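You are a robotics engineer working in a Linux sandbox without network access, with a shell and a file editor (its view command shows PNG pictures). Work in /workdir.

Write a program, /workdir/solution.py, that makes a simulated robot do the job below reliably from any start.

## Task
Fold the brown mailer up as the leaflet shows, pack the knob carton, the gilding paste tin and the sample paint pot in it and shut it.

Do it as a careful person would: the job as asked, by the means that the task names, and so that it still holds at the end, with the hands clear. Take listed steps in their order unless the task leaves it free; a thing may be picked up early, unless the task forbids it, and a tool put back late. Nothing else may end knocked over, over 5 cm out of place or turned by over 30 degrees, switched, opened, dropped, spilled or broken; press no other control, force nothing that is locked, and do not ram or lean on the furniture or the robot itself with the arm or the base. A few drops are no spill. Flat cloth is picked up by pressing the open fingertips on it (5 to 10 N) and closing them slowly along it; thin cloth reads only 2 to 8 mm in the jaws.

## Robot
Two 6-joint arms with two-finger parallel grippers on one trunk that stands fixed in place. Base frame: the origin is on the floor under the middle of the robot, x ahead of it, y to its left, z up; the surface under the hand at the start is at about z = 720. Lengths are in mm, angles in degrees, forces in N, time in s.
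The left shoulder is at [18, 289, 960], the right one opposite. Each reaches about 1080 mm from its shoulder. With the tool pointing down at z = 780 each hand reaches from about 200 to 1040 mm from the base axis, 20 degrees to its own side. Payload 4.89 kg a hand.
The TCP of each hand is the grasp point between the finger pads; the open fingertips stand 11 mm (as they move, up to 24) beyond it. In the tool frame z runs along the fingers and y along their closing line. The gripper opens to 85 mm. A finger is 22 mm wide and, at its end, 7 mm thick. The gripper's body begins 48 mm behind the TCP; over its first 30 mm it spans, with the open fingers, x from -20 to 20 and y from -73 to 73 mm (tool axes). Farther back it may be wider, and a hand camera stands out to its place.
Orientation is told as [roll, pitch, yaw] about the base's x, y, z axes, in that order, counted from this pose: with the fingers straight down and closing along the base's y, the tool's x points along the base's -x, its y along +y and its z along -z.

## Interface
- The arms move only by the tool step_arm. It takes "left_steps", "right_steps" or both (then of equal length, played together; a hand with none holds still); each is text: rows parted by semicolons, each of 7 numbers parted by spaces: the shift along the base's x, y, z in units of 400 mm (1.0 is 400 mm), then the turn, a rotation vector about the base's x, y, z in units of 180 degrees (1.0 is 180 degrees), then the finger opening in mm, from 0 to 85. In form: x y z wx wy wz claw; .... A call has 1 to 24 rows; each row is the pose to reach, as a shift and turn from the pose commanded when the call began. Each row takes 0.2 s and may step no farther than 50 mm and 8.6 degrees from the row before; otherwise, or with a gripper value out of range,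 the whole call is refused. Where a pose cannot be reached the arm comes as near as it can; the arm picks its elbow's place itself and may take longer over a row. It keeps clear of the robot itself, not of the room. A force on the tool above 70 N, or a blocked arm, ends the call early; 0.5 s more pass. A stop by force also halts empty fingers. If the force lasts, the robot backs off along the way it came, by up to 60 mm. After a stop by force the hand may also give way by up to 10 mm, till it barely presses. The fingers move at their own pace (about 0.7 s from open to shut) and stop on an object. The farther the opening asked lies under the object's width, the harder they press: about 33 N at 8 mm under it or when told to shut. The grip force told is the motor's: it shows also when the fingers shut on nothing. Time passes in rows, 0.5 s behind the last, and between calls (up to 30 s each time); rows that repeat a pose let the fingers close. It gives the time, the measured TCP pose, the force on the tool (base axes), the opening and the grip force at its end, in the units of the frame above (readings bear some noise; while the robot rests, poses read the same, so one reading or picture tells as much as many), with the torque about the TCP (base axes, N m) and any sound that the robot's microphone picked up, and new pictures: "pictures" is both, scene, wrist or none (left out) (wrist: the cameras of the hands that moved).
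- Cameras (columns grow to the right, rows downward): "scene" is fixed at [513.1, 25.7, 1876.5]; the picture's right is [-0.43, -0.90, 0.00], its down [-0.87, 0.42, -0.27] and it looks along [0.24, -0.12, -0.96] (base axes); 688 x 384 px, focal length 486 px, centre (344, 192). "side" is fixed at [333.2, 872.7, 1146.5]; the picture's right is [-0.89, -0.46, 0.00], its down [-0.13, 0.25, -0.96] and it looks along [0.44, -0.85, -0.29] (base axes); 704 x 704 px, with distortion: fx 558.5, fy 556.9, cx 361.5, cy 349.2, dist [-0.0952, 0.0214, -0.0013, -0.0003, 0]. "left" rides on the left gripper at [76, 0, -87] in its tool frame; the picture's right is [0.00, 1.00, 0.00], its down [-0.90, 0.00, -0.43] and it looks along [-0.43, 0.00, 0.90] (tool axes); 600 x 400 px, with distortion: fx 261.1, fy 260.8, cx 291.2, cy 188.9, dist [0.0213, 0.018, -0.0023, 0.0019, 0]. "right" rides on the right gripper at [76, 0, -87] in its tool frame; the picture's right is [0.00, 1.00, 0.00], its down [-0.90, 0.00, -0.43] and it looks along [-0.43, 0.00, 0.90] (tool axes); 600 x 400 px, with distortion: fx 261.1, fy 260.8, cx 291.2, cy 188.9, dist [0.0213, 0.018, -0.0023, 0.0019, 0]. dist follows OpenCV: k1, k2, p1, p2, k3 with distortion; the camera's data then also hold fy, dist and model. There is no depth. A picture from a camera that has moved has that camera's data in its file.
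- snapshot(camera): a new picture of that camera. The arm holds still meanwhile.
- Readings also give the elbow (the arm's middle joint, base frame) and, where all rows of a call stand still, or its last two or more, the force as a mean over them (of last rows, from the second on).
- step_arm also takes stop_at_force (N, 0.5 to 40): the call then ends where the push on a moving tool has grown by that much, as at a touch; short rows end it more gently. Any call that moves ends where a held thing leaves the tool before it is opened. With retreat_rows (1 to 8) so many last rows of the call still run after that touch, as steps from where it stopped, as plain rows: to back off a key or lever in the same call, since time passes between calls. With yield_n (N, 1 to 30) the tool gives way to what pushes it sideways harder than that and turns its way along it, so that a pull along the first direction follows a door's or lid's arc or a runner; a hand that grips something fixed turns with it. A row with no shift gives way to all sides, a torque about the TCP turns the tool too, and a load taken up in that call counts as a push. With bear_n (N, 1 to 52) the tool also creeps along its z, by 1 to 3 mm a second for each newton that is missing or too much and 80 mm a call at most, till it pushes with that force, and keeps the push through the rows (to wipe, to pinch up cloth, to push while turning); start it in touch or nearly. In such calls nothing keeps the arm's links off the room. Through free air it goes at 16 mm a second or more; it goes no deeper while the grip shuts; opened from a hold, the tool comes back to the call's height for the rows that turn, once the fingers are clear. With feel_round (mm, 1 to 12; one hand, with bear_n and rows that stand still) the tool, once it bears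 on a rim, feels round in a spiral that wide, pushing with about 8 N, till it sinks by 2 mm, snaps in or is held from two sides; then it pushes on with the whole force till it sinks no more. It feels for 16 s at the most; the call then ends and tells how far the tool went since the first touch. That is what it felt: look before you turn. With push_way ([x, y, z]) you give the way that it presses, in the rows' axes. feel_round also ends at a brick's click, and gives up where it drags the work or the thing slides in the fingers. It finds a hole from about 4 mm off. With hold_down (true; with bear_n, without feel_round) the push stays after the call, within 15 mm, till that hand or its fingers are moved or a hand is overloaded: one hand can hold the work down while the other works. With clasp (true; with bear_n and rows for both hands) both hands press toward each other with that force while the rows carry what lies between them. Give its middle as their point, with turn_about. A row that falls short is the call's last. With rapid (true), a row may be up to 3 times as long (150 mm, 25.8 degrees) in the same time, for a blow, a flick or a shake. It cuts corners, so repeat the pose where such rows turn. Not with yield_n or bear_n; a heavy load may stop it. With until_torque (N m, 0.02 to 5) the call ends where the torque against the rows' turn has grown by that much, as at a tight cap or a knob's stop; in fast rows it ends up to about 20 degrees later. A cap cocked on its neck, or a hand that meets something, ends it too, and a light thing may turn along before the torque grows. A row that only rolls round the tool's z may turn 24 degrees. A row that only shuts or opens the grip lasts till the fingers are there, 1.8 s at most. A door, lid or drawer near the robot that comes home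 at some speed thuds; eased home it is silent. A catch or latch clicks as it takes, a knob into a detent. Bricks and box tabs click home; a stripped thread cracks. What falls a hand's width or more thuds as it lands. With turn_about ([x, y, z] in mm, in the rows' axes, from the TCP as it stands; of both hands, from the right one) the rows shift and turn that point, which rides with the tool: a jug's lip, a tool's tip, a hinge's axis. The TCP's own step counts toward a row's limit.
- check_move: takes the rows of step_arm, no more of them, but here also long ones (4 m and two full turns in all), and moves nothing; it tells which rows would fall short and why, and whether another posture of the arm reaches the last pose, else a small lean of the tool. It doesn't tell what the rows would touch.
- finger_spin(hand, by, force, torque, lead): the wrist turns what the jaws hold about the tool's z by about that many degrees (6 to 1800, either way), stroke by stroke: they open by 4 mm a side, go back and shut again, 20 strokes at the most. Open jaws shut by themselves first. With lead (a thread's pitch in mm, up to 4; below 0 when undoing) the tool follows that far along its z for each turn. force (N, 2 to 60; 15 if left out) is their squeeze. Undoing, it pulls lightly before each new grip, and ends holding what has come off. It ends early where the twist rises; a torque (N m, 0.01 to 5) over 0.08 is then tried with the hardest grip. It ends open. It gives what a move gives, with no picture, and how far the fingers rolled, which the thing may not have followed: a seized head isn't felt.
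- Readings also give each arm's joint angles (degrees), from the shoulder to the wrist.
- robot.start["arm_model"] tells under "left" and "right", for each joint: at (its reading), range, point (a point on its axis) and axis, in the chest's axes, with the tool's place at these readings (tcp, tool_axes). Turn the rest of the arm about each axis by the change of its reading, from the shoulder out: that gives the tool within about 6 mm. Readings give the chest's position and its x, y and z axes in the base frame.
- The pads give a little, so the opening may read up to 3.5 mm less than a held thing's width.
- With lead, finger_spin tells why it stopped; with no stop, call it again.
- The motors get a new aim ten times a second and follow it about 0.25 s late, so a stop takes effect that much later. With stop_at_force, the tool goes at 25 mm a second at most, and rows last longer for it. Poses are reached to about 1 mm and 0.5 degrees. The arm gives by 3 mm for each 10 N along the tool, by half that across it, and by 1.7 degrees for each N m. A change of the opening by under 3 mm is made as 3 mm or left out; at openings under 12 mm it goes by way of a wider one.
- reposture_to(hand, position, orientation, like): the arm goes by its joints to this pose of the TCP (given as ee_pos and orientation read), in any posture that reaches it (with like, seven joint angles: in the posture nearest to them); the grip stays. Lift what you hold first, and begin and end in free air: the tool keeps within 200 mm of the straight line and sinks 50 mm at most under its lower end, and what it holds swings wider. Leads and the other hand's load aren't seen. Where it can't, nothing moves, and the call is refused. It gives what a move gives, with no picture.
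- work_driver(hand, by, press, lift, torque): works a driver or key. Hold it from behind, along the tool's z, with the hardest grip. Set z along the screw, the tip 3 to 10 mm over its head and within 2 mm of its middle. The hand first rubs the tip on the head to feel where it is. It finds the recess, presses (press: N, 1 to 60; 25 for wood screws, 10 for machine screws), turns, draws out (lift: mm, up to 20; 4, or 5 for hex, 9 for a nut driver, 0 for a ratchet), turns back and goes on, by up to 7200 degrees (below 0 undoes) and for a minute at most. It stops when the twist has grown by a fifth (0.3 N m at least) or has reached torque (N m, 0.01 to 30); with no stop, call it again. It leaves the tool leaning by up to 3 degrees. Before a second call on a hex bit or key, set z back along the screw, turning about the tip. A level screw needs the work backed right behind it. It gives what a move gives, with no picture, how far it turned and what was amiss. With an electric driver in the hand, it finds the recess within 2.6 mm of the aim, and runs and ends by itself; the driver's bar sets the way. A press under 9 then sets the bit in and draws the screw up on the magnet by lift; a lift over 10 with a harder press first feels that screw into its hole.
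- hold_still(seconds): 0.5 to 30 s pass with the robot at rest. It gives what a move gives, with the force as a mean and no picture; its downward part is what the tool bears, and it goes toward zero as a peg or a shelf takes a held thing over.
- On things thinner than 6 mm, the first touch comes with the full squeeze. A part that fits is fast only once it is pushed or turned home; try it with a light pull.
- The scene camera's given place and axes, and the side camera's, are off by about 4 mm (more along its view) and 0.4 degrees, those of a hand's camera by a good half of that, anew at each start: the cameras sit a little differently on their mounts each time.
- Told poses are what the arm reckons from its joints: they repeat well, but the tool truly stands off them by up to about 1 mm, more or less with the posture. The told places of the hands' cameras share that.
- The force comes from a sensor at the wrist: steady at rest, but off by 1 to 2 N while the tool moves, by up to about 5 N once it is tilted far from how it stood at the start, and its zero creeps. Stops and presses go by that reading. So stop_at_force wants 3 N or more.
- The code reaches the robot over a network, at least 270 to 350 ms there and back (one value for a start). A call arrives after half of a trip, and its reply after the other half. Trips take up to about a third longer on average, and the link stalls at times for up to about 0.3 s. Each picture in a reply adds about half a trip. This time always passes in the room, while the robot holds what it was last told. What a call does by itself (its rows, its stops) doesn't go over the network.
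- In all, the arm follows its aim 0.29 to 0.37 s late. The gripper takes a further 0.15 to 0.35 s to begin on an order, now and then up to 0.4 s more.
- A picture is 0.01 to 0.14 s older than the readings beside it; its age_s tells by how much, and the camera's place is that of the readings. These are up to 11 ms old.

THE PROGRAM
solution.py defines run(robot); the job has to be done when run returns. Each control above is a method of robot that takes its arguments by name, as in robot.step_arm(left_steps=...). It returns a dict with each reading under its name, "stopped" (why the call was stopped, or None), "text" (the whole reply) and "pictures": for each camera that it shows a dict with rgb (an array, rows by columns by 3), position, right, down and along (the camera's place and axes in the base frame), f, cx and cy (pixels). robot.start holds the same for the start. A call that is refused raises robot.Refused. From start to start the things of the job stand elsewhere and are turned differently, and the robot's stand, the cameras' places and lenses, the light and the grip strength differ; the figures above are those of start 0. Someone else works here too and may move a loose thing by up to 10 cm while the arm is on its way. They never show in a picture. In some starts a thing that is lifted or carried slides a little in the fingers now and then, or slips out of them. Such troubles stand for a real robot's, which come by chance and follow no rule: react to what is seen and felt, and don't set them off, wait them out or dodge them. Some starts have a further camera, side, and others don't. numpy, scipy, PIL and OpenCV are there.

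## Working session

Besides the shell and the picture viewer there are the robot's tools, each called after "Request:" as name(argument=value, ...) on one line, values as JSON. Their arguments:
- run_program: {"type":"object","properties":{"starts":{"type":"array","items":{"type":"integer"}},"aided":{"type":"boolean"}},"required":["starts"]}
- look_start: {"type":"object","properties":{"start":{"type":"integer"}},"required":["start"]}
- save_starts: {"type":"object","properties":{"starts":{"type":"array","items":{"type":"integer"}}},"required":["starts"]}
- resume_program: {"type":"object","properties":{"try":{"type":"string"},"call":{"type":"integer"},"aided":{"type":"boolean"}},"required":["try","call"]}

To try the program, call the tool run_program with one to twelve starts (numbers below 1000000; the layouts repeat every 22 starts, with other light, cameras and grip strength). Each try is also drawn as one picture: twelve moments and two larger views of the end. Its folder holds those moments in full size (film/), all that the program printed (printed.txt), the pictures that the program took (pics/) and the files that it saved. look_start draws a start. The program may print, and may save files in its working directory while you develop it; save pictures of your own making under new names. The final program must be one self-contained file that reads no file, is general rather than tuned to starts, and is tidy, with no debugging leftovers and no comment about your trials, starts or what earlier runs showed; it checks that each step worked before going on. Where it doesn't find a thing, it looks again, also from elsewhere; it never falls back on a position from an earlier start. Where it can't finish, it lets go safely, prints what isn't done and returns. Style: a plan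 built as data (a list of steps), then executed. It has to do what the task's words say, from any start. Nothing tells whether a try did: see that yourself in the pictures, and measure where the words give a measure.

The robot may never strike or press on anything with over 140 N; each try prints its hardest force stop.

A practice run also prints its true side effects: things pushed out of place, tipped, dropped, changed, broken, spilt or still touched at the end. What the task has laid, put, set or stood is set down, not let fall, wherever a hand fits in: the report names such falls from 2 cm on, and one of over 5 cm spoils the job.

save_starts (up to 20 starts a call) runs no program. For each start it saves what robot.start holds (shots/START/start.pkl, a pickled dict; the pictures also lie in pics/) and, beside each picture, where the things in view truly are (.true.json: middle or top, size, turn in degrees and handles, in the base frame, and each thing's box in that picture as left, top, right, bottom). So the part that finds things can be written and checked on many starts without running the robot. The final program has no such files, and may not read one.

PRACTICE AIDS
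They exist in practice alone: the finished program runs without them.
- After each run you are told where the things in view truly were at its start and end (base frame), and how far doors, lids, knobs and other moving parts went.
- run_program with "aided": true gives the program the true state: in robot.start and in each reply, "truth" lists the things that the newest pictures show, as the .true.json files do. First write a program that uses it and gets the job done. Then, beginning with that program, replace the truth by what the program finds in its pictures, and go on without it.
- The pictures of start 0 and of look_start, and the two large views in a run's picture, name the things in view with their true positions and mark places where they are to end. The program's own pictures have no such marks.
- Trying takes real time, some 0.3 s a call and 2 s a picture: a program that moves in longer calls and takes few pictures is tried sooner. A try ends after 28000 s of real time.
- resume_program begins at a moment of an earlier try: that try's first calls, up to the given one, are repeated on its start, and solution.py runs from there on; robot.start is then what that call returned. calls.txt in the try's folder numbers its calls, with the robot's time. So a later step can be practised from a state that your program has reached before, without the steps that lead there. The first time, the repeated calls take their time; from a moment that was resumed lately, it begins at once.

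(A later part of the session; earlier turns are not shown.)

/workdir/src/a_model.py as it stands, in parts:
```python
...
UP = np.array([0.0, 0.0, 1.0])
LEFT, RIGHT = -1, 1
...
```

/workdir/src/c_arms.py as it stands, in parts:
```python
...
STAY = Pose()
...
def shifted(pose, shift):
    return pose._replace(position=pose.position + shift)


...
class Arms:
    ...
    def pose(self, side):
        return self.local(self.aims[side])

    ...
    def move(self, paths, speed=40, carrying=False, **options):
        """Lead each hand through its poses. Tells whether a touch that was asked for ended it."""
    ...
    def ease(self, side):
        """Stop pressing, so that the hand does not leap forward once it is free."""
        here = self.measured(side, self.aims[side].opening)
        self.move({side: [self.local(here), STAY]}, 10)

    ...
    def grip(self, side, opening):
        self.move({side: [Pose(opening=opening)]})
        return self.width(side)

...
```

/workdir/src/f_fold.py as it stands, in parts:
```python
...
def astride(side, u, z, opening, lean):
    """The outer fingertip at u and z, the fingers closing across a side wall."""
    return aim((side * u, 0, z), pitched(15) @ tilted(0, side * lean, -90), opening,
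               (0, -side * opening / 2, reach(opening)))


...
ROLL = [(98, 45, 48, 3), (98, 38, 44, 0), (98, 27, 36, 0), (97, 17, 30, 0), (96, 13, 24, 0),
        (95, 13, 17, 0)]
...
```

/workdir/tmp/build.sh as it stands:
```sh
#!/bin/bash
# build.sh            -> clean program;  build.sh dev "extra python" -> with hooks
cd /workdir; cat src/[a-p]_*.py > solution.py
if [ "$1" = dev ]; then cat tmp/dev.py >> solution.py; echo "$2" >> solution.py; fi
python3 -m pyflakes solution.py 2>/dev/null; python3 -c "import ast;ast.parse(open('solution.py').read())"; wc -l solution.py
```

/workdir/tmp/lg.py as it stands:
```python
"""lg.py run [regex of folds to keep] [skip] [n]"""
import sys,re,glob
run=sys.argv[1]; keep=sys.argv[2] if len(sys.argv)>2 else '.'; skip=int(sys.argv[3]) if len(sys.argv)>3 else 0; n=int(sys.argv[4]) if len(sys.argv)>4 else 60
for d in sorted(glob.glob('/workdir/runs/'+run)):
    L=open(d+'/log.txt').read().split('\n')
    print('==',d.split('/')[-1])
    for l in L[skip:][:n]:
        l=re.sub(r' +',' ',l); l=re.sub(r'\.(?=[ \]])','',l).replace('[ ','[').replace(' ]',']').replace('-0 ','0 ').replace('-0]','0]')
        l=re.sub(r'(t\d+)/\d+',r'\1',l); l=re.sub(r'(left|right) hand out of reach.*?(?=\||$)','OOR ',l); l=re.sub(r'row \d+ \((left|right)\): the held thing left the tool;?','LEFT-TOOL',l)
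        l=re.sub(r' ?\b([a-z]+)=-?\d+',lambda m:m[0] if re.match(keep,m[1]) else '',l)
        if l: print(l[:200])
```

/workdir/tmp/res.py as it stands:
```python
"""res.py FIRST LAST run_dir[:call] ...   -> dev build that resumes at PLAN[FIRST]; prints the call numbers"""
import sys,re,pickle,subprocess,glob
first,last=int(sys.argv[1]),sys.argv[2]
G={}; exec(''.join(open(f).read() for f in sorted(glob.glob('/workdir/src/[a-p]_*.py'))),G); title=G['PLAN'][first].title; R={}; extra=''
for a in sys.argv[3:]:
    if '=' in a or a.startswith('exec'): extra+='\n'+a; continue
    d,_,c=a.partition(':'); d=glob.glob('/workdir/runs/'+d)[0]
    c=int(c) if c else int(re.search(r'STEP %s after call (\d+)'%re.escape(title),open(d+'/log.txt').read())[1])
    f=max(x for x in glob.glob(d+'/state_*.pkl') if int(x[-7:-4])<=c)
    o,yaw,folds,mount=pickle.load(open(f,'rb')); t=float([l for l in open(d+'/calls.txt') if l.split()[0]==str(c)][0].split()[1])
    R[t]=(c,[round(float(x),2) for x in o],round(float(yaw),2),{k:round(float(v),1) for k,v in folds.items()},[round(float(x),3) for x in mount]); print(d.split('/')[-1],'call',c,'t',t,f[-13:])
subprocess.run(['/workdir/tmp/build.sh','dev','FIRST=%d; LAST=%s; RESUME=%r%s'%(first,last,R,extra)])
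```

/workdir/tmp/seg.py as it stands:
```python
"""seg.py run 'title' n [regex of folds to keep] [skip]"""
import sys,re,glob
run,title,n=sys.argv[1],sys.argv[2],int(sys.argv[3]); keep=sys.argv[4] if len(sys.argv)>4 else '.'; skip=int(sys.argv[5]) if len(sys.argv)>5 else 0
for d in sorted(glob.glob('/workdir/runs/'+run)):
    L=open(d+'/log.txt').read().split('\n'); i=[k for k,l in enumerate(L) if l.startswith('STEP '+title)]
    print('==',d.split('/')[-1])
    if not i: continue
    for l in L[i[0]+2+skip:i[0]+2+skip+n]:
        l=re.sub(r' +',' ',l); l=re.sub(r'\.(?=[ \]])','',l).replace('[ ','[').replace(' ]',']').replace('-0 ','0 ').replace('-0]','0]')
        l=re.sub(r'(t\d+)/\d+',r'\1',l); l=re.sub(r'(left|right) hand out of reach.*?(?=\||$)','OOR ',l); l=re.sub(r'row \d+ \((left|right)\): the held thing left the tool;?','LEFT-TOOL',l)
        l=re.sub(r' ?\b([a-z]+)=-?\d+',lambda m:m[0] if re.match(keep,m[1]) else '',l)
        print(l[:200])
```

```bash
cd /workdir; for s in 131 125 124; do python3 tmp/seg.py "069_start$s" 'roll the left wall in' 12 | tail -n +4 | cut -c1-170 | sed 's/ rfe=.*riw=[0-9]*//'; python3 tmp/seg.py "069_start$s" 'roll the right wall in' 13 | tail -n +5| cut -c1-190 | sed 's/ lfe=.*liw=[0-9]*//'; done
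```

```text
147 t390 r [87.3 1.4 61.1] F[2 0 29] w24.5/4 | [0.4 -1] 0.3 fw=92 bw=92 l=-2 liw=20 RB:92 RF:91
148 t394 l [-220 -0.4 35] F[1 0 1] w0.0/25 | [0.4 -0.9] 0.2 fw=92 bw=92 low=43 liw=20 RB:92 RF:91
149 t397 l [-117.5 -4.2 67.5] F[-3 0 1] w0.0/20 | [0.2 -1] 0.5 lfe=90 lbe=90 low=88 liw=20 lw=-4 RB:92 RF:91 LF:92 LB:91
150 t403 l [-73.1 -6.6 89.1] F[-3 -1 5] w0.0/24 | [0.2 -0.7] 0.2 lfe=90 lbe=90 low=90 lwt=61 liw=33 lw=-3 RB:92 RF:91 LF:92 LB:91
151 t407 l [-159.3 -6.2 101.2] F[1 -1 0] w0.0/24 | [0.2 -0.7] 0.2 lfe=90 low=90 lwt=38 liw=23 lw=-3 RB:92 RF:91 LF:92
152 t409 l [-184.6 -9 60.6] F[1 -1 1] w48.0/0 | [0.3 -0.8] 0.1 bw=92 lfe=90 lbe=90 low=90 lwt=36 RB:92 RF:91 LF:92 LB:91
153 t414 l [-79 -6.7 73.9] F[-1 -3 6] w48.7/1 | [0.2 -0.7] 0.2 lfe=90 lbe=90 low=90 lwt=54 liw=45 RB:92 RF:91 LF:92 LB:91
154 t416 r [87.8 0.2 61.9] F[0 2 7] w24.5/0 | [0.2 -0.7] 0.2 lfe=90 lbe=90 low=90 lwt=57 liw=46 RB:91 RF:89 LF:90 LB:90
155 t421 l [-86 -6 35.5] F[3 0 0] w17.1/3 | [0.9 -0.7] 0.1 lfe=90 lbe=90 low=89 lwt=74 liw=97 LF:90 LB:90 RB:91 RF:89
156 t424 l [-89.4 -5.4 35.8] F[2 -3 3] w9.3/21 | [0.9 -1.1] -0.2 lfe=90 lbe=90 low=90 lwt=70 liw=110 LF:90 LB:90 RB:90 RF:90
249 t656 r [220 0 34.4] F[0 1 -2] w0.0/23 | [0.3 1] 0.1 fw=90 bw=88 lw=4 row=44 riw=18 LF:89 LB:86
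250 t659 r [117.4 -3.9 67.2] F[1 0 -1] w0.0/20 | [0.4 1.2] -0.0 rfe=90 rbe=89 row=89 riw=18 LF:89 LB:87 RF:89 RB:86
251 t665 r [72.6 -6 87.3] F[2 0 3] w0.0/23 | [0.7 1.9] 0.3 rfe=90 rbe=90 row=90 rwt=69 riw=28 LF:90 LB:87 RF:90 RB:87
252 t669 r [159.2 -5.5 100.9] F[-1 0 -1] w0.0/23 | [0.7 1.9] 0.3 lw=4 rfe=86 row=49 rwt=37 riw=22 LF:90 LB:87 RF:90
253 t671 r [184.1 -8.6 59.9] F[0 1 -2] w48.4/0 | [0.8 1.9] 0.4 fw=90 lw=4 rfe=86 row=49 rwt=37 riw=22 LF:90 LB:87 RF:90
254 t677 r [79.5 -6.6 70.7] F[0 0 1] w48.4/0 | [0.7 2.2] 0.6 rfe=90 rbe=90 row=90 rwt=67 riw=35 LF:90 LB:87 RF:89 RB:88
255 t679 r [80.3 -5.8 48.5] F[-1 1 3] w35.6/1 LEFT-TOOL | [0.8 2.1] 0.6 fw=90 rfe=90 rbe=89 row=89 rwt=98 riw=47 LF:90 RF:89 LB:87 RB:88
256 t683 r [85.2 -5.9 39.1] F[-1 1 9] w22.3/18 | [0.8 2.1] 0.6 fw=90 rfe=89 rbe=89 row=89 rwt=88 riw=76 RF:89 LF:90 LB:87 RB:88
257 t685 r [90.9 -5.8 39.4] F[3 0 11] w9.6/23 | [0.7 2.2] 0.6 lw=4 rfe=90 rbe=90 row=90 rwt=71 riw=109 RF:89 LF:90 LB:87 RB:88
258 t686 r [90.9 -5.8 39.3] F[3 -1 12] w9.3/23 | [0.7 2.2] 0.6 lw=4 rfe=90 rbe=90 row=90 rwt=71 riw=109 RF:89 LF:90 LB:87 RB:88
132 t360 r [87.7 1.4 61.3] F[0 0 28] w25.7/5 | [0.1 -0.7] -0.4 fw=92 bw=92 l=-3 liw=18 RB:92 RF:91
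133 t363 l [-220.5 -0.9 34.9] F[-1 2 0] w0.0/25 | [0.2 -0.7] -0.4 fw=92 bw=92 low=43 liw=18 RB:92 RF:92
134 t367 l [-117.8 -3.5 66.8] F[-3 0 2] w0.0/21 | [0.2 -0.7] -0.5 lfe=90 lbe=90 low=88 liw=18 RB:92 RF:92 LF:91 LB:92
135 t372 l [-73.8 -5.6 88.9] F[-3 -1 8] w0.0/21 | [0.2 -0.4] -0.5 lfe=90 lbe=91 low=90 lwt=63 liw=31 lw=-3 RB:91 RF:92 LF:92 LB:91
136 t377 l [-159.9 -5.1 100.4] F[1 0 1] w0.0/25 | [0.2 -0.4] -0.5 lfe=90 low=90 lwt=41 liw=22 lw=-3 RB:91 RF:92 LF:92
137 t379 l [-184 -7.9 59.6] F[1 2 1] w48.5/0 | [0.1 -0.4] -0.4 bw=92 lfe=90 lbe=90 low=90 lwt=39 RB:91 RF:92 LF:92 LB:91
138 t383 l [-79 -6.9 74.4] F[-1 -3 7] w48.8/1 | [0.2 -0.4] -0.5 lfe=90 lbe=90 low=90 lwt=55 liw=44 RB:91 RF:92 LF:92 LB:91
139 t385 r [88.5 1.2 61.8] F[1 1 7] w23.1/0 | [0.2 -0.4] -0.5 lfe=90 lbe=90 low=90 lwt=58 liw=43 RB:91 RF:91 LF:92 LB:91
140 t390 l [-86 -5.5 35.8] F[0 -1 2] w16.5/2 | [1.2 -0.1] -0.8 lfe=90 lbe=90 low=89 lwt=73 liw=99 LF:90 LB:90 RB:90 RF:89
141 t392 l [-90 -5.4 35.8] F[0 -2 1] w9.6/31 | [0.5 -0.4] -1.1 lfe=90 lbe=90 low=90 lwt=69 liw=111 LF:90 LB:90 RB:90 RF:90
161 t434 r [219.2 -1 34.2] F[1 0 1] w0.0/25 | [1 0.5] -0.0 fw=90 bw=91 row=47 riw=14 LF:90 LB:90
162 t439 r [118.3 -3.4 66.3] F[2 1 1] w0.0/21 | [0.7 0.7] 0.0 rfe=89 rbe=90 row=88 riw=14 LF:90 LB:90 RF:90 RB:90
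163 t444 r [73.1 -5.1 86.4] F[1 1 4] w0.0/24 | [0.1 1.7] 0.0 rfe=90 rbe=90 row=90 rwt=78 riw=22 LF:89 LB:90 RF:90 RB:90
164 t448 r [160.2 -4.9 100.3] F[0 0 1] w0.0/24 | [0.4 1.7] 0.0 rfe=87 row=49 rwt=44 riw=18 LF:89 LB:90 RF:90
165 t451 r [185.3 -7.4 59.3] F[1 0 2] w47.9/0 | [0.5 1.5] 0.1 fw=90 rfe=87 row=49 rwt=44 riw=18 LF:89 LB:90 RF:90
166 t457 r [78.6 -7.3 71.5] F[1 1 2] w47.9/0 | [0.4 1.7] 0.0 rfe=90 rbe=90 row=90 rwt=73 riw=27 LF:89 LB:90 RF:90 RB:90
167 t462 r [84.7 -6.7 37.9] F[-5 -1 9] w22.4/18 | [0.4 1.7] 0.0 rfe=90 rbe=90 row=89 rwt=88 riw=77 RF:90 LF:89 LB:90 RB:90
168 t464 r [90.5 -6.7 38.4] F[1 0 9] w9.2/26 | [0.4 1.7] 0.0 rfe=90 rbe=90 row=90 rwt=70 riw=110 RF:90 LF:89 LB:90 RB:90
169 t465 r [90.5 -6.7 38.3] F[1 -1 10] w9.2/27 | [0.4 1.7] 0.0 rfe=90 rbe=90 row=90 rwt=70 riw=110 RF:90 LF:89 LB:90 RB:90
170 t467 r [90.3 -6.4 35.2] F[6 -9 39] w9.6/27 heard: click, click | [0.4 1.7] 0.0 rfe=90 rbe=90 row=90 rwt=82 riw=99 RF:90 LF:89 RB:90 LB:90
134 t353 r [86.6 1.7 61.1] F[1 -1 28] w25.6/4 | [-1.2 -0.1] -0.2 fw=92 bw=92 l=-3 liw=20 RB:92 RF:92
135 t357 l [-219.8 -0.5 34.9] F[0 0 0] w0.0/23 | [-1.2 0] -0.2 fw=92 bw=92 low=44 liw=20 RB:92 RF:91
136 t361 l [-118.4 -3.5 66.5] F[-3 1 0] w0.0/19 | [-1.2 -0.2] -0.0 lfe=90 lbe=90 low=88 liw=20 RB:92 RF:91 LF:92 LB:91
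137 t366 l [-73.3 -5.8 88.6] F[-2 1 5] w0.0/23 | [-0.8 0.8] -0.6 lfe=92 lbe=92 low=90 lwt=62 liw=33 lw=-3 RB:92 RF:91 LF:91 LB:91
138 t370 l [-159.7 -5.5 100.6] F[2 0 0] w0.0/23 | [-0.8 0.8] -0.6 lfe=90 low=90 lwt=43 liw=28 lw=-3 RB:92 RF:91 LF:91
139 t373 l [-184.6 -8.4 59.1] F[2 0 1] w47.9/0 | [-0.9 0.8] -0.6 bw=92 lfe=90 lbe=90 low=90 lwt=40 RB:92 RF:91 LF:91 LB:92
140 t377 l [-79.4 -6.7 73.6] F[-1 0 4] w48.2/0 | [-0.8 0.8] -0.6 lfe=90 lbe=90 low=90 lwt=52 liw=48 RB:92 RF:91 LF:91 LB:92
141 t380 r [87.1 0.3 61.9] F[0 1 8] w24.1/0 | [-0.8 0.8] -0.6 lfe=90 lbe=90 low=90 lwt=55 liw=47 RB:91 RF:90 LF:90 LB:90
142 t383 l [-80.1 -5.1 49.4] F[0 0 2] w36.7/1 LEFT-TOOL | [-0.8 0.8] -0.6 lfe=89 lbe=89 low=87 lwt=70 liw=75 LF:89 LB:90 RB:90 RF:89
143 t386 l [-86 -6 35.7] F[2 0 1] w18.7/3 | [-0.1 0.7] -0.6 lfe=90 lbe=90 low=89 lwt=77 liw=92 LF:89 LB:90 RB:90 RF:89
161 t428 r [219.4 -0.7 34.3] F[-1 -1 0] w0.0/24 | [0.5 2.1] 0.2 fw=90 bw=91 row=43 riw=20 LF:89 LB:90
162 t431 r [117.4 -4.1 67] F[1 0 0] w0.0/18 | [0.6 2.4] 0.2 rfe=89 rbe=90 row=89 riw=20 LF:89 LB:90 RF:89 RB:89
163 t437 r [72.8 -5.4 87.5] F[1 0 3] w0.0/24 | [0.2 3] 0.8 rfe=90 rbe=90 row=90 rwt=68 riw=30 LF:90 LB:89 RF:89 RB:90
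164 t441 r [159.8 -5.1 101.1] F[0 -1 0] w0.0/24 | [0.2 3] 0.8 rfe=87 row=50 rwt=37 riw=24 LF:90 LB:89 RF:89
165 t443 r [184.6 -8.6 59.6] F[0 -1 0] w48.2/0 | [0.4 3.1] 0.7 fw=90 rfe=87 row=50 rwt=37 riw=24 LF:90 LB:89 RF:89
166 t449 r [79.3 -6.1 70.5] F[0 -1 2] w48.2/0 | [0.6 3] 0.8 rfe=90 rbe=90 row=90 rwt=66 riw=37 LF:90 LB:89 RF:89 RB:90
167 t454 r [85.3 -5.5 37.4] F[-5 -2 8] w22.0/15 | [0.6 3] 0.8 rfe=90 rbe=90 row=89 rwt=86 riw=79 RF:89 LF:90 LB:89 RB:90
168 t457 r [90.8 -5.6 38.3] F[1 -2 10] w9.7/19 | [0.6 3] 0.8 rfe=90 rbe=90 row=90 rwt=70 riw=110 RF:89 LF:90 LB:89 RB:90
169 t458 r [90.8 -5.6 38.3] F[1 -2 10] w9.7/19 | [0.6 3] 0.8 rfe=90 rbe=90 row=90 rwt=70 riw=110 RF:89 LF:90 LB:89 RB:90
170 t461 r [90.6 -5 32.6] F[2 -6 31] w9.7/29 heard: click, click | [0.6 3.4] 0.8 rfe=90 rbe=90 row=90 rwt=82 riw=99 RF:89 LF:90 RB:90 LB:89
```

```bash
cd /workdir; cat > tmp/x1.py <<'E'
def AFTER(job):
    arms, side = job.arms, LEFT
    arms.aims[LEFT]=arms.aims[LEFT]._replace(opening=48); arms.aims[RIGHT]=arms.aims[RIGHT]._replace(opening=21.7)
    for d in (10,3,3,2): arms.move({RIGHT: [shifted(arms.pose(RIGHT), d*UP), STAY]}, 4)
    for row in ROLL: arms.move({side: [astride(side, *row), STAY, STAY]}, 8)
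    arms.move({side: [astride(side, 95, 13, 11, 0)] * 4 + [astride(side, 90, 13, 0, 0)]}, 8); arms.grip(side,0)
    for depth in (16, 5, 4):
        if not arms.clicks: arms.move({side: [shifted(arms.pose(side), -depth * UP), STAY]}, 3)
    arms.ease(side); arms.grip(side, 40)
E
sed -i 's/def _folds(m): return .*/def _folds(m): return " ".join("%s=%.0f"%(_abbr(n),a) if n not in ("front wall","back wall") else "%s=%.1f"%(_abbr(n),a) for n,a in m.folds.items() if abs(a)>1.5)/' tmp/dev.py
python3 tmp/res.py 8 8 069_start131:153 "exec('''$(cat tmp/x1.py)''')"
```

```text
1431 solution.py
069_start131 call 153 t 413.7 state_144.pkl
```

Request:
resume_program(try="069_start131", call=153, aided=true)

```text
start 131: the program ran to its end; ended at 446 s after 19 calls; force stops 0; side effects: order box right front ear is still touched; order box right back ear is still touched; picture: runs/075_start131/film.png
truly, at the start (base frame, mm): brown mailer middle [765.0, -80.0, 721.0], turned -143.0 degrees; knob carton middle [721.0, -390.0, 743.0], turned -144.0 degrees; brown mailer inside top [768.0, -83.0, 723.0], turned -143.0 degrees; gilding paste tin middle [771.0, -459.0, 739.0], turned -144.0 degrees; sample paint pot middle [821.0, -528.0, 745.0], turned -144.0 degrees; brown mailer right front ear middle [623.0, -81.0, 721.0], turned to -0.0 degrees (shut 90.0, open 0.0); brown mailer front wall middle [715.0, -12.0, 721.0], turned to 0.0 degrees (shut 90.0, open 0.0); order board middle [771.0, -459.0, 724.0], turned -144.0 degrees; brown mailer right outer wall middle [667.0, -153.0, 721.0], turned to -0.0 degrees (shut 90.0, open 0.0); brown mailer right wall top middle [641.0, -172.0, 721.0], turned to 0.0 degrees (shut 90.0, open 0.0);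 brown mailer right inner wall middle [615.0, -191.0, 721.0], turned to 0.0 degrees (shut 90.0, open 0.0); brown mailer left front ear middle [808.0, 56.0, 721.0], turned to -0.0 degrees (shut 90.0, open 0.0); brown mailer right back ear middle [723.0, -216.0, 721.0], turned to 0.0 degrees (shut 90.0, open 0.0)
truly, at the end (base frame, mm): brown mailer middle [532.0, 5.0, 721.0], turned -88.0 degrees; knob carton middle [721.0, -390.0, 743.0], turned -144.0 degrees; brown mailer inside top [536.0, 5.0, 723.0], turned -88.0 degrees; gilding paste tin middle [771.0, -459.0, 739.0], turned -144.0 degrees; sample paint pot middle [821.0, -528.0, 745.0], turned -144.0 degrees; brown mailer left outer wall middle [528.0, 99.0, 751.0], turned to 89.6 degrees (shut 90.0, open 0.0); brown mailer left inner wall middle [528.0, 92.0, 752.0], turned to 99.4 degrees (shut 90.0, open 0.0); brown mailer left front ear middle [495.0, 94.0, 750.0], turned to 89.5 degrees (shut 90.0, open 0.0); brown mailer left wall top middle [528.0, 95.0, 780.0], turned to 79.7 degrees (shut 90.0, open 0.0); brown mailer left back ear middle [561.0, 97.0, 750.0], turned to 89.5 degrees (shut 90.0, open 0.0); brown mailer right back ear middle [569.0, -84.0, 750.0], turned to 88.9 degrees (shut 90.0, open 0.0); brown mailer right front ear middle [503.0, -87.0, 750.0], turned to 86.8 degrees (shut 90.0, open 0.0); brown mailer right outer wall middle [537.0, -109.0, 742.0], turned to 44.4 degrees (shut 90.0, open 0.0); brown mailer right wall top middle [538.0, -132.0, 765.0], turned to 0.1 degrees (shut 90.0, open 0.0); brown mailer right inner wall middle [538.0, -147.0, 792.0], turned to 18.4 degrees (shut 90.0, open 0.0); brown mailer right lid wing middle [600.0, -95.0, 835.0], turned to -0.4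 degrees (shut 90.0, open 0.0)
truly, parts that move: brown mailer right front ear turns from 90 (shut) to 0 (open) degrees: -0 at the start, -0 to 165.2 on the way, 86.8 at the end; brown mailer front wall turns from 90 (shut) to 0 (open) degrees: 0 at the start, 0 to 132.1 on the way, 92.4 at the end; brown mailer right outer wall turns from 90 (shut) to 0 (open) degrees: -0 at the start, -0 to 93.6 on the way, 44.4 at the end; brown mailer right wall top turns from 90 (shut) to 0 (open) degrees: 0 at the start, -1.5 to 7.6 on the way, 0.1 at the end; brown mailer right inner wall turns from 90 (shut) to 0 (open) degrees: 0 at the start, 0 to 48.6 on the way, 18.4 at the end; brown mailer left front ear turns from 90 (shut) to 0 (open) degrees: -0 at the start, -0 to 162.5 on the way, 89.5 at the end; brown mailer right back ear turns from 90 (shut) to 0 (open) degrees: 0 at the start, -0.2 to 162.3 on the way, 88.9 at the end; brown mailer back wall turns from 90 (shut) to 0 (open) degrees: -0 at the start, -0 to 92.4 on the way, 91.7 at the end
The mailer is folded, packed and shut.
sim 446 real 1304 calls 172
```

```bash
cd /workdir; python3 tmp/lg.py '075_start131' | cut -c1-200
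```

```text
== 075_start131
## The mailer is folded, packed and shut.
154 t416 r [87.6 0.2 61.8] F[0 2 7] w24.5/0 | [0.2 -0.7] 0.2 lfe=90 lbe=90 low=90 lwt=57 liw=46 rfe=91 rbe=93 row=45 riw=18 RB:91 RF:89 LF:90 LB:90
155 t418 r [88.2 0.1 64.4] F[0 1 5] w23.6/0 | [0.2 -0.7] 0.2 lfe=90 lbe=90 low=90 lwt=57 liw=46 rfe=91 rbe=93 row=45 riw=18 RB:90 RF:87 LF:88 LB:89
156 t419 r [88.3 0 66.8] F[0 1 5] w22.9/0 | [0.2 -0.7] 0.2 lfe=90 lbe=90 low=90 lwt=57 liw=46 rfe=90 rbe=92 row=45 riw=18 RB:86 RF:85 LF:86 LB:86
157 t420 r [88.2 0.7 69.1] F[1 1 5] w22.3/0 | [0.2 -0.7] 0.2 lfe=90 lbe=90 low=90 lwt=57 liw=46 rfe=91 rbe=92 row=45 riw=18 RB:83 LF:84 RF:83 LB:83
158 t422 l [-75.2 -5.7 64.5] F[1 -1 2] w48.4/0 | [0.2 -0.7] 0.2 lfe=90 lbe=90 low=90 lwt=72 liw=46 rfe=91 rbe=93 row=45 riw=18 LF:83 RB:83 RF:83 LB:83
159 t424 l [-75.9 -5.3 56.8] F[1 0 2] w44.3/0 | [0.2 -0.7] 0.2 lfe=89 lbe=89 low=89 lwt=85 liw=46 rfe=91 rbe=93 row=45 riw=18 LF:82 LB:83 RB:83 RF:83
160 t426 l [-79.7 -5.7 46.2] F[1 -1 2] w36.3/0 | [0.2 -0.7] 0.2 lfe=89 lbe=89 low=89 lwt=89 liw=59 rfe=91 rbe=93 row=45 riw=18 LF:83 LB:83 RB:83 RF:83
161 t427 l [-81.7 -5.8 37.5] F[1 -1 1] w29.4/0 | [0.2 -0.7] 0.2 lfe=89 lbe=89 low=89 lwt=90 liw=69 rfe=91 rbe=93 row=45 riw=18 LF:84 LB:83 RB:83 RF:83
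162 t429 l [-83.5 -5.2 34.5] F[3 0 4] w24.5/2 | [-0.4 -0.7] 0.1 lfe=89 lbe=89 low=89 lwt=90 liw=73 rfe=90 rbe=92 row=45 riw=18 LF:84 LB:83 RB:83 RF:83
163 t431 l [-86.8 -5.5 35.4] F[-2 0 1] w17.7/10 LEFT-TOOL | [-0.8 -0.7] 0.2 lfe=89 lbe=89 low=89 lwt=75 liw=96 rfe=89 rbe=91 row=45 riw=18 LF:82 LB:83 RB:82 RF:81
164 t432 l [-86 -5.8 35.6] F[0 0 0] w17.1/1 LEFT-TOOL | [0.2 -1] -0.1 lfe=89 lbe=89 low=89 lwt=74 liw=97 rfe=90 rbe=92 row=45 riw=18 LF:82 LB:81 RB:81 RF:82
165 t433 l [-85.9 -5.7 35.6] F[0 -1 0] w17.1/1 | [0.2 -1] -0.1 lfe=89 lbe=89 low=89 lwt=74 liw=97 rfe=90 rbe=92 row=45 riw=18 LF:82 LB:81 RB:81 RF:82
166 t435 l [-89.9 -6.2 35.9] F[0 0 0] w9.3/23 | [0.2 -1.7] -0.5 lfe=90 lbe=90 low=90 lwt=70 liw=110 rfe=88 rbe=90 row=44 riw=18 LF:81 LB:82 RB:82 RF:82
167 t436 l [-89.9 -6.3 35.9] F[0 0 0] w9.3/22 | [0.2 -1.7] -0.5 lfe=90 lbe=90 low=90 lwt=70 liw=110 rfe=88 rbe=90 row=44 riw=18 LF:81 LB:82 RB:82 RF:82
168 t439 l [-89.8 -5.9 32.5] F[-2 -7 30] w9.3/23 | [0.2 -1.7] -0.5 lfe=90 lbe=90 low=90 lwt=74 liw=106 rfe=88 rbe=90 row=44 riw=18 LF:81 LB:82 RB:82 RF:82
169 t440 l [-89.8 -5.2 28.7] F[-3 -4 33] w9.3/23 | [0.2 -1.7] -0.5 lfe=90 lbe=90 low=90 lwt=78 liw=103 rfe=88 rbe=90 row=44 riw=18 LF:82 LB:82 RB:82 RF:82
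170 t442 l [-89.8 -5.1 28.4] F[-5 -7 42] w9.3/23 heard: click, click | [0.2 -1.7] -0.5 lfe=90 lbe=90 low=90 lwt=80 liw=100 rfe=88 rbe=90 row=44 riw=18 LF:82 LB:82 RB:82 RF:82
171 t444 l [-89.8 -5.1 28.4] F[0 0 0] w9.3/23 | [0.5 -1.4] -0.2 lfe=90 lbe=90 low=90 lwt=80 liw=100 rfe=87 rbe=90 row=44 riw=18 LF:86 LB:84 RB:85 RF:85
172 t446 l [-90 -5.2 28.1] F[1 0 0] w40.3/0 | [0.9 -0.7] 0.1 lfe=90 lbe=90 low=90 lwt=80 liw=99 rfe=87 rbe=89 row=44 riw=18 LF:86 LB:87 RB:87 RF:87
```

```bash
cd /workdir; cat > tmp/x1.py <<'E'
def AFTER(job):
    arms, side = job.arms, LEFT
    arms.aims[LEFT]=arms.aims[LEFT]._replace(opening=48); arms.aims[RIGHT]=arms.aims[RIGHT]._replace(opening=21.7)
    arms.move({RIGHT: [shifted(arms.pose(RIGHT), 16*UP), STAY]}, 4)
    for row in ROLL[:4]: arms.move({side: [astride(side, *row), STAY, STAY]}, 8)
    arms.move({RIGHT: [shifted(arms.pose(RIGHT), -7*UP), STAY]}, 4)
    for row in ROLL[4:]: arms.move({side: [astride(side, *row), STAY, STAY]}, 8)
    arms.move({side: [astride(side, 95, 13, 11, 0)] * 4 + [astride(side, 90, 13, 0, 0)]}, 8); arms.grip(side,0)
    for depth in (16, 5, 4):
        if not arms.clicks: arms.move({side: [shifted(arms.pose(side), -depth * UP), STAY]}, 3)
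    arms.ease(side); arms.grip(side, 40)
E
python3 tmp/res.py 8 8 069_start131:153 "exec('''$(cat tmp/x1.py)''')"
```

```text
1433 solution.py
069_start131 call 153 t 413.7 state_144.pkl
```

Request:
resume_program(try="069_start131", call=153, aided=true)

```text
start 131: the program ran to its end; ended at 438 s after 13 calls; force stops 0; side effects: order box right back ear is still touched; order box right front ear is still touched; picture: runs/076_start131/film.png
truly, at the start (base frame, mm): brown mailer middle [765.0, -80.0, 721.0], turned -143.0 degrees; knob carton middle [721.0, -390.0, 743.0], turned -144.0 degrees; brown mailer inside top [768.0, -83.0, 723.0], turned -143.0 degrees; gilding paste tin middle [771.0, -459.0, 739.0], turned -144.0 degrees; sample paint pot middle [821.0, -528.0, 745.0], turned -144.0 degrees; brown mailer right front ear middle [623.0, -81.0, 721.0], turned to -0.0 degrees (shut 90.0, open 0.0); brown mailer front wall middle [715.0, -12.0, 721.0], turned to 0.0 degrees (shut 90.0, open 0.0); order board middle [771.0, -459.0, 724.0], turned -144.0 degrees; brown mailer right outer wall middle [667.0, -153.0, 721.0], turned to -0.0 degrees (shut 90.0, open 0.0); brown mailer right wall top middle [641.0, -172.0, 721.0], turned to 0.0 degrees (shut 90.0, open 0.0); brown mailer right inner wall middle [615.0, -191.0, 721.0], turned to 0.0 degrees (shut 90.0, open 0.0); brown mailer left front ear middle [808.0, 56.0, 721.0], turned to -0.0 degrees (shut 90.0, open 0.0); brown mailer right back ear middle [723.0, -216.0, 721.0], turned to 0.0 degrees (shut 90.0, open 0.0)
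truly, at the end (base frame, mm): brown mailer middle [532.0, 7.0, 721.0], turned -88.0 degrees; knob carton middle [721.0, -390.0, 743.0], turned -144.0 degrees; brown mailer inside top [536.0, 7.0, 723.0], turned -88.0 degrees; gilding paste tin middle [771.0, -459.0, 739.0], turned -144.0 degrees; sample paint pot middle [821.0, -528.0, 745.0], turned -144.0 degrees; brown mailer left inner wall middle [529.0, 93.0, 752.0], turned to 97.4 degrees (shut 90.0, open 0.0); brown mailer left outer wall middle [528.0, 100.0, 751.0], turned to 89.6 degrees (shut 90.0, open 0.0); brown mailer left wall top middle [528.0, 97.0, 780.0], turned to 81.8 degrees (shut 90.0, open 0.0); brown mailer right back ear middle [567.0, -81.0, 749.0], turned to 91.0 degrees (shut 90.0, open 0.0); brown mailer right front ear middle [503.0, -85.0, 749.0], turned to 88.9 degrees (shut 90.0, open 0.0); brown mailer right outer wall middle [536.0, -107.0, 742.0], turned to 45.0 degrees (shut 90.0, open 0.0); brown mailer right wall top middle [537.0, -130.0, 765.0], turned to 0.1 degrees (shut 90.0, open 0.0); brown mailer right inner wall middle [537.0, -145.0, 793.0], turned to 18.4 degrees (shut 90.0, open 0.0); brown mailer right lid wing middle [593.0, -94.0, 835.0], turned to -0.4 degrees (shut 90.0, open 0.0); brown mailer left lid wing middle [585.0, 112.0, 835.0], turned to -1.4 degrees (shut 90.0, open 0.0); brown mailer front wall middle [475.0, 5.0, 750.0], turned to 89.3 degrees (shut 90.0, open 0.0)
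truly, parts that move: brown mailer right front ear turns from 90 (shut) to 0 (open) degrees: -0 at the start, -0 to 91.9 on the way, 88.9 at the end; brown mailer front wall turns from 90 (shut) to 0 (open) degrees: 0 at the start, 0 to 92.3 on the way, 89.3 at the end; brown mailer right outer wall turns from 90 (shut) to 0 (open) degrees: -0 at the start, -0 to 45.4 on the way, 45 at the end; brown mailer right wall top turns from 90 (shut) to 0 (open) degrees: 0 at the start, 0 to 0.1 on the way, 0.1 at the end; brown mailer right inner wall turns from 90 (shut) to 0 (open) degrees: 0 at the start, 0 to 18.4 on the way, 18.4 at the end; brown mailer left front ear turns from 90 (shut) to 0 (open) degrees: -0 at the start, -0 to -0 on the way, -0 at the end; brown mailer right back ear turns from 90 (shut) to 0 (open) degrees: 0 at the start, 0 to 93.8 on the way, 91 at the end; brown mailer left wall top turns from 90 (shut) to 0 (open) degrees: 54.1 at the start, 54.1 to 95.1 on the way, 81.8 at the end
The mailer is folded, packed and shut.
sim 438 real 57 calls 166
```

```bash
cd /workdir; python3 tmp/lg.py '076_start131' | cut -c1-200
```

```text
== 076_start131
## The mailer is folded, packed and shut.
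154 t416 r [88.2 0.3 67.4] F[1 1 6] w22.9/0 | [0.3 -0.9] 0.2 fw=83.8 low=90 lwt=57 liw=46 rfe=90 rbe=92 row=45 riw=18 RB:84 RF:83
155 t418 l [-75.1 -5.4 64.7] F[1 -1 1] w48.4/1 | [0.3 -0.9] 0.2 fw=83.9 low=90 lwt=72 liw=46 rfe=90 rbe=92 row=45 riw=18 RB:84 RF:83
156 t420 l [-75.7 -5.2 57] F[1 0 2] w44.3/0 | [0.3 -0.9] 0.2 fw=84.0 low=89 lwt=85 liw=45 rfe=90 rbe=92 row=45 riw=18 RB:84 RF:83
157 t422 l [-79.9 -5.5 46.5] F[1 0 2] w36.9/0 | [0.3 -0.9] 0.2 fw=84.2 low=88 lwt=92 liw=56 rfe=90 rbe=92 row=45 riw=18 RB:85 RF:83
158 t424 l [-82.1 -5.9 37.2] F[1 -1 2] w30.1/1 | [0.2 -0.9] 0.0 fw=84.4 bw=85.5 low=89 lwt=92 liw=66 rfe=90 rbe=92 row=45 riw=18 RB:85 RF:84
159 t425 r [88.2 0.8 62.5] F[1 2 11] w24.5/0 | [0.2 -0.9] 0.0 fw=88.3 bw=89.5 low=89 lwt=93 liw=66 rfe=90 rbe=92 row=45 riw=18 RB:89 RF:87
160 t427 l [-82.6 -5.5 35.7] F[5 -2 6] w25.7/5 | [0.2 -0.9] 0.0 fw=88.4 bw=89.5 low=89 lwt=95 liw=66 rfe=90 rbe=92 row=45 riw=18 RB:89 RF:87
161 t428 l [-85.9 -5.6 36.2] F[1 -1 6] w22.0/16 | [-1.8 -1] -0.2 fw=88.9 low=89 lwt=84 liw=82 rfe=88 rbe=90 row=45 riw=18 RB:89 RF:88
162 t431 l [-90.9 -5.8 36.2] F[-2 0 7] w9.3/30 | [-0.8 -1.1] -0.2 fw=89.2 low=90 lwt=71 liw=110 rfe=89 rbe=91 row=45 riw=18 RB:89 RF:88
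163 t432 l [-90.9 -5.8 36.1] F[-3 0 7] w9.3/30 | [-0.8 -1.1] -0.2 fw=89.2 low=90 lwt=71 liw=109 rfe=89 rbe=91 row=45 riw=18 RB:89 RF:88
164 t435 l [-90.7 -5.6 33.8] F[-7 -7 40] w9.3/30 heard: click, click | [-0.8 -1.1] -0.2 fw=89.2 low=90 lwt=81 liw=99 rfe=89 rbe=91 row=45 riw=18 RB:89 RF:88
165 t436 l [-90.8 -5.6 33.7] F[-1 -2 8] w9.3/30 | [-0.8 -1.1] -0.2 fw=89.2 low=90 lwt=82 liw=98 rfe=89 rbe=91 row=45 riw=18 RB:89 RF:88
166 t438 l [-91 -5.8 33.8] F[1 0 1] w40.3/0 | [-0.8 -1.1] -0.2 fw=89.3 low=90 lwt=82 liw=97 rfe=89 rbe=91 row=45 riw=18 RB:89 RF:89
```

```bash
cd /workdir; python3 tmp/seg.py "069_start123" 'roll the left wall in' 22 | cut -c1-230; python3 tmp/seg.py "069_start132" 'pack the sample paint pot' 24 'xx' | cut -c1-170
```

```text
== 069_start123
132 t355 r [95.3 -0.1 80.9] F[0 0 0] w85.1/0 | [0.5 -0.9] -0.2 fw=66 bw=58 liw=18 rfe=84 rbe=85 row=45 riw=20 RF:65 RB:57
133 t361 r [88.2 0.8 68.6] F[1 -1 10] w24.9/0 | [0.5 -0.9] -0.2 fw=92 bw=91 liw=18 rfe=91 rbe=95 row=45 riw=20 RB:89 RF:92
134 t365 r [87.3 1.1 60.8] F[0 -1 26] w28.8/4 | [0.5 -0.9] -0.2 fw=92 bw=92 l=-2 liw=18 rfe=91 rbe=95 row=45 riw=20 RB:91 RF:92
135 t369 l [-220.6 -0.8 34.7] F[0 0 0] w0.0/19 | [0.6 -1.1] -0.2 fw=92 bw=92 low=44 liw=18 rfe=91 rbe=95 row=45 riw=20 RB:91 RF:92
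136 t372 l [-118 -3.4 66.9] F[-3 0 -1] w0.0/15 | [0.6 -1.2] -0.2 lfe=89 lbe=89 low=87 liw=18 rfe=91 rbe=95 row=45 riw=20 RB:91 RF:92 LF:90 LB:91
137 t377 l [-91 -5.5 96.4] F[-1 -1 4] w0.0/19 row 22 (left): F passed its limit at 70 N (t | [1.6 -0.9] -0.2 lfe=90 lbe=91 low=90 lwt=16 liw=29 lw=-2 rfe=91 rbe=95 row=45 riw=20 RB:91 RF:92 LF:91 LB:9
## setback: a hand was stopped: stopped in row 22 (left hand): the force on the tool passed its limit at 70 N (the readings are from after the stop); the commanded pose is now the measured one
138 t379 l [-91.3 -5.5 96.4] F[-2 0 3] w0.0/19 | [1.6 -0.9] -0.2 lfe=90 lbe=90 low=90 lwt=14 liw=29 rfe=91 rbe=95 row=45 riw=20 RB:90 RF:92 LF:91 LB:90
139 t380 r [87.6 2.9 74.4] F[0 -2 2] w21.6/0 | [2.6 -0.5] 0.1 lfe=90 lbe=90 low=90 lwt=14 liw=28 rfe=84 rbe=93 row=44 riw=20 RB:77 RF:81 LF:82 LB:76
140 t382 r [87.5 3.4 76.2] F[1 -1 6] w47.6/1 | [3.6 -1.2] -0.2 lfe=92 lbe=92 low=91 lwt=12 liw=26 rfe=85 rbe=94 row=44 riw=20 RB:62 RF:77 LF:77 LB:62
141 t384 l [-92.2 -23.6 162.5] F[1 0 -1] w0.0/20 | [3.5 -1.2] -0.1 fw=78 bw=64 lfe=88 lwt=7 liw=20 rfe=85 rbe=94 row=44 riw=20 RB:62 RF:77 LF:77
142 t386 r [88.2 -10.6 142.1] F[-1 -1 0] w46.8/0 | [3.6 -1.2] -0.2 lfe=88 lbe=85 low=51 lwt=7 liw=20 rfe=84 rbe=86 row=44 riw=20 RF:71 RB:63 LF:72 LB:62
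143 t391 l [-260.2 -39.8 169.3] F[0 1 0] w0.0/20 r [259.6 -40 170.4] F[0 0 0] w0.0/19 | [3.6 -1.2] -0.2 lfe=88 low=51 lwt=7 liw=20 rfe=84 rbe=86 row=44 riw=20 RF:71 LF:72 RB:63
144 t394 r [-1 -20.5 250] F[0 -1 0] w0.0/20 | [3.7 -1.3] -0.4 fw=72 lfe=88 lbe=85 low=51 lwt=7 liw=20 rfe=84 LF:72 LB:62 RF:71
145 snapshot right
146 t397 r [261.1 -39.9 169.7] F[0 0 0] w0.0/19 | [3.6 -1.2] -0.2 lfe=88 low=51 lwt=7 liw=20 rfe=84 rbe=86 row=44 riw=20 RF:71 LF:72 RB:63
 LOOK look c146 [543.1 6.3] -89.0 share 0.89 fw=73 bw=63 lfe=101 lbe=87 low=51 lwt=13 liw=14 rfe=91 rbe=89 row=43 rwt=11 riw=11
 TRUE err [-0.4 0.9] 0.25 fw=72 lfe=88 lbe=85 low=51 lwt=7 liw=20 rfe=84
## check failed: not folded far enough: left outer wall, front wall, back wall
## roll the left wall in
147 t401 r [94.8 0.2 81] F[0 0 0] w85.1/0 | [0.2 -0.8] -0.0 fw=72 bw=63 lwt=7 liw=20 rfe=84 rbe=86 row=44 riw=20 RF:71 RB:64
148 t407 r [88.5 1.4 68.3] F[1 -1 9] w24.4/0 | [0.2 -0.8] -0.0 fw=92 bw=92 l=-3 liw=20 rfe=90 rbe=95 row=44 riw=20 RB:92 RF:91
== 069_start132
222 t584 r [470.2 230 390.1] F[0 1 0] w0.0/34 | [-2.4 15.8] 1.3 LF:89 LB:90
223 snapshot right
 TOP ['sample paint pot'] floor 9.0 r 290 0.81 [638 -438 729] az 0 err [3 -2] true z 745 yaw 97
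224 t587 r [270.3 170.1 360.4] F[0 0 -1] w0.0/34 | [-2.4 15.8] 1.3 LF:89 LB:90
225 snapshot right
 TOP ['sample paint pot'] floor 9.0 r 290 1.13 [636 -436 729] az 0 err [1 0] true z 745 yaw 97
226 t590 r [436.1 140.9 179.6] F[0 1 0] w0.0/34 | [-2.4 15.8] 1.3 LF:89 LB:90
227 snapshot right
 TOP ['sample paint pot'] floor 9.0 r 110 1.20 [636 -436 729] az 0 err [1 0] true z 745 yaw 97
 TOP ['sample paint pot'] floor 9.0 r 10 1.18 [635 -437 729] az 0 err [0 -1] true z 745 yaw 97
228 t592 r [440.9 66.8 86.2] F[-1 1 0] w60.0/0 | [-0.4 0] -0.1 LF:89 LB:90
229 t594 r [440.8 66.8 46.2] F[0 1 0] w60.0/0 | [-0.4 0] -0.1 LF:89 LB:90
230 t597 r [440.8 66.8 46.4] F[0 1 0] w39.5/21 | [-0.4 0] -0.1 LF:89 LB:90
231 t602 r [75.2 -25.9 110.3] F[1 1 0] w39.1/21 | [-33 3.3] -3.4 RF:90 RB:89
232 t604 r [30.5 -24.2 110.3] F[1 1 1] w39.1/21 | [-76.5 8] -6.9 RF:90 RB:89
233 t606 r [30.4 -23.9 87.3] F[0 1 0] w39.1/20 row 7 (right): F changed by as much as was a | [-80.7 9.1] -7.5 RF:89 RB:90
234 t610 r [204.9 -27.4 58] F[0 1 0] w39.1/20 | [-80.8 9.1] -7.5 LF:89 LB:89 RB:90 RF:89
## setback: there is no room for the sample paint pot
235 t611 l [-260.3 -40.5 169.6] F[0 -1 0] w0.0/31 | [-80.8 9.1] -7.5 LF:89 LB:89 RB:90 RF:89
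236 t613 r [204.5 -27.5 58.8] F[0 1 0] w39.1/19 | [-80.8 9.1] -7.5 LF:89 LB:89 RB:90 RF:89
237 t615 r [204.7 -28 50.2] F[-1 1 1] w39.1/20 row 5 (right): F changed by as much as was a | [-80.8 9.1] -7.5 LF:89 LB:89 RB:90 RF:89
238 t616 r [204.6 -28 50.3] F[0 1 1] w45.2/0 | [-80.8 9.1] -7.5 LF:89 LB:89 RB:90 RF:89
239 t618 l [-260.2 -41.5 239.4] F[0 -1 0] w0.0/31 | [-80.8 9.1] -7.5 RB:90 RF:89 LF:89
240 t620 r [204.3 -35.8 119.6] F[-1 1 0] w45.2/0 | [-80.8 9.1] -7.5 RF:89 RB:90 LF:89
```

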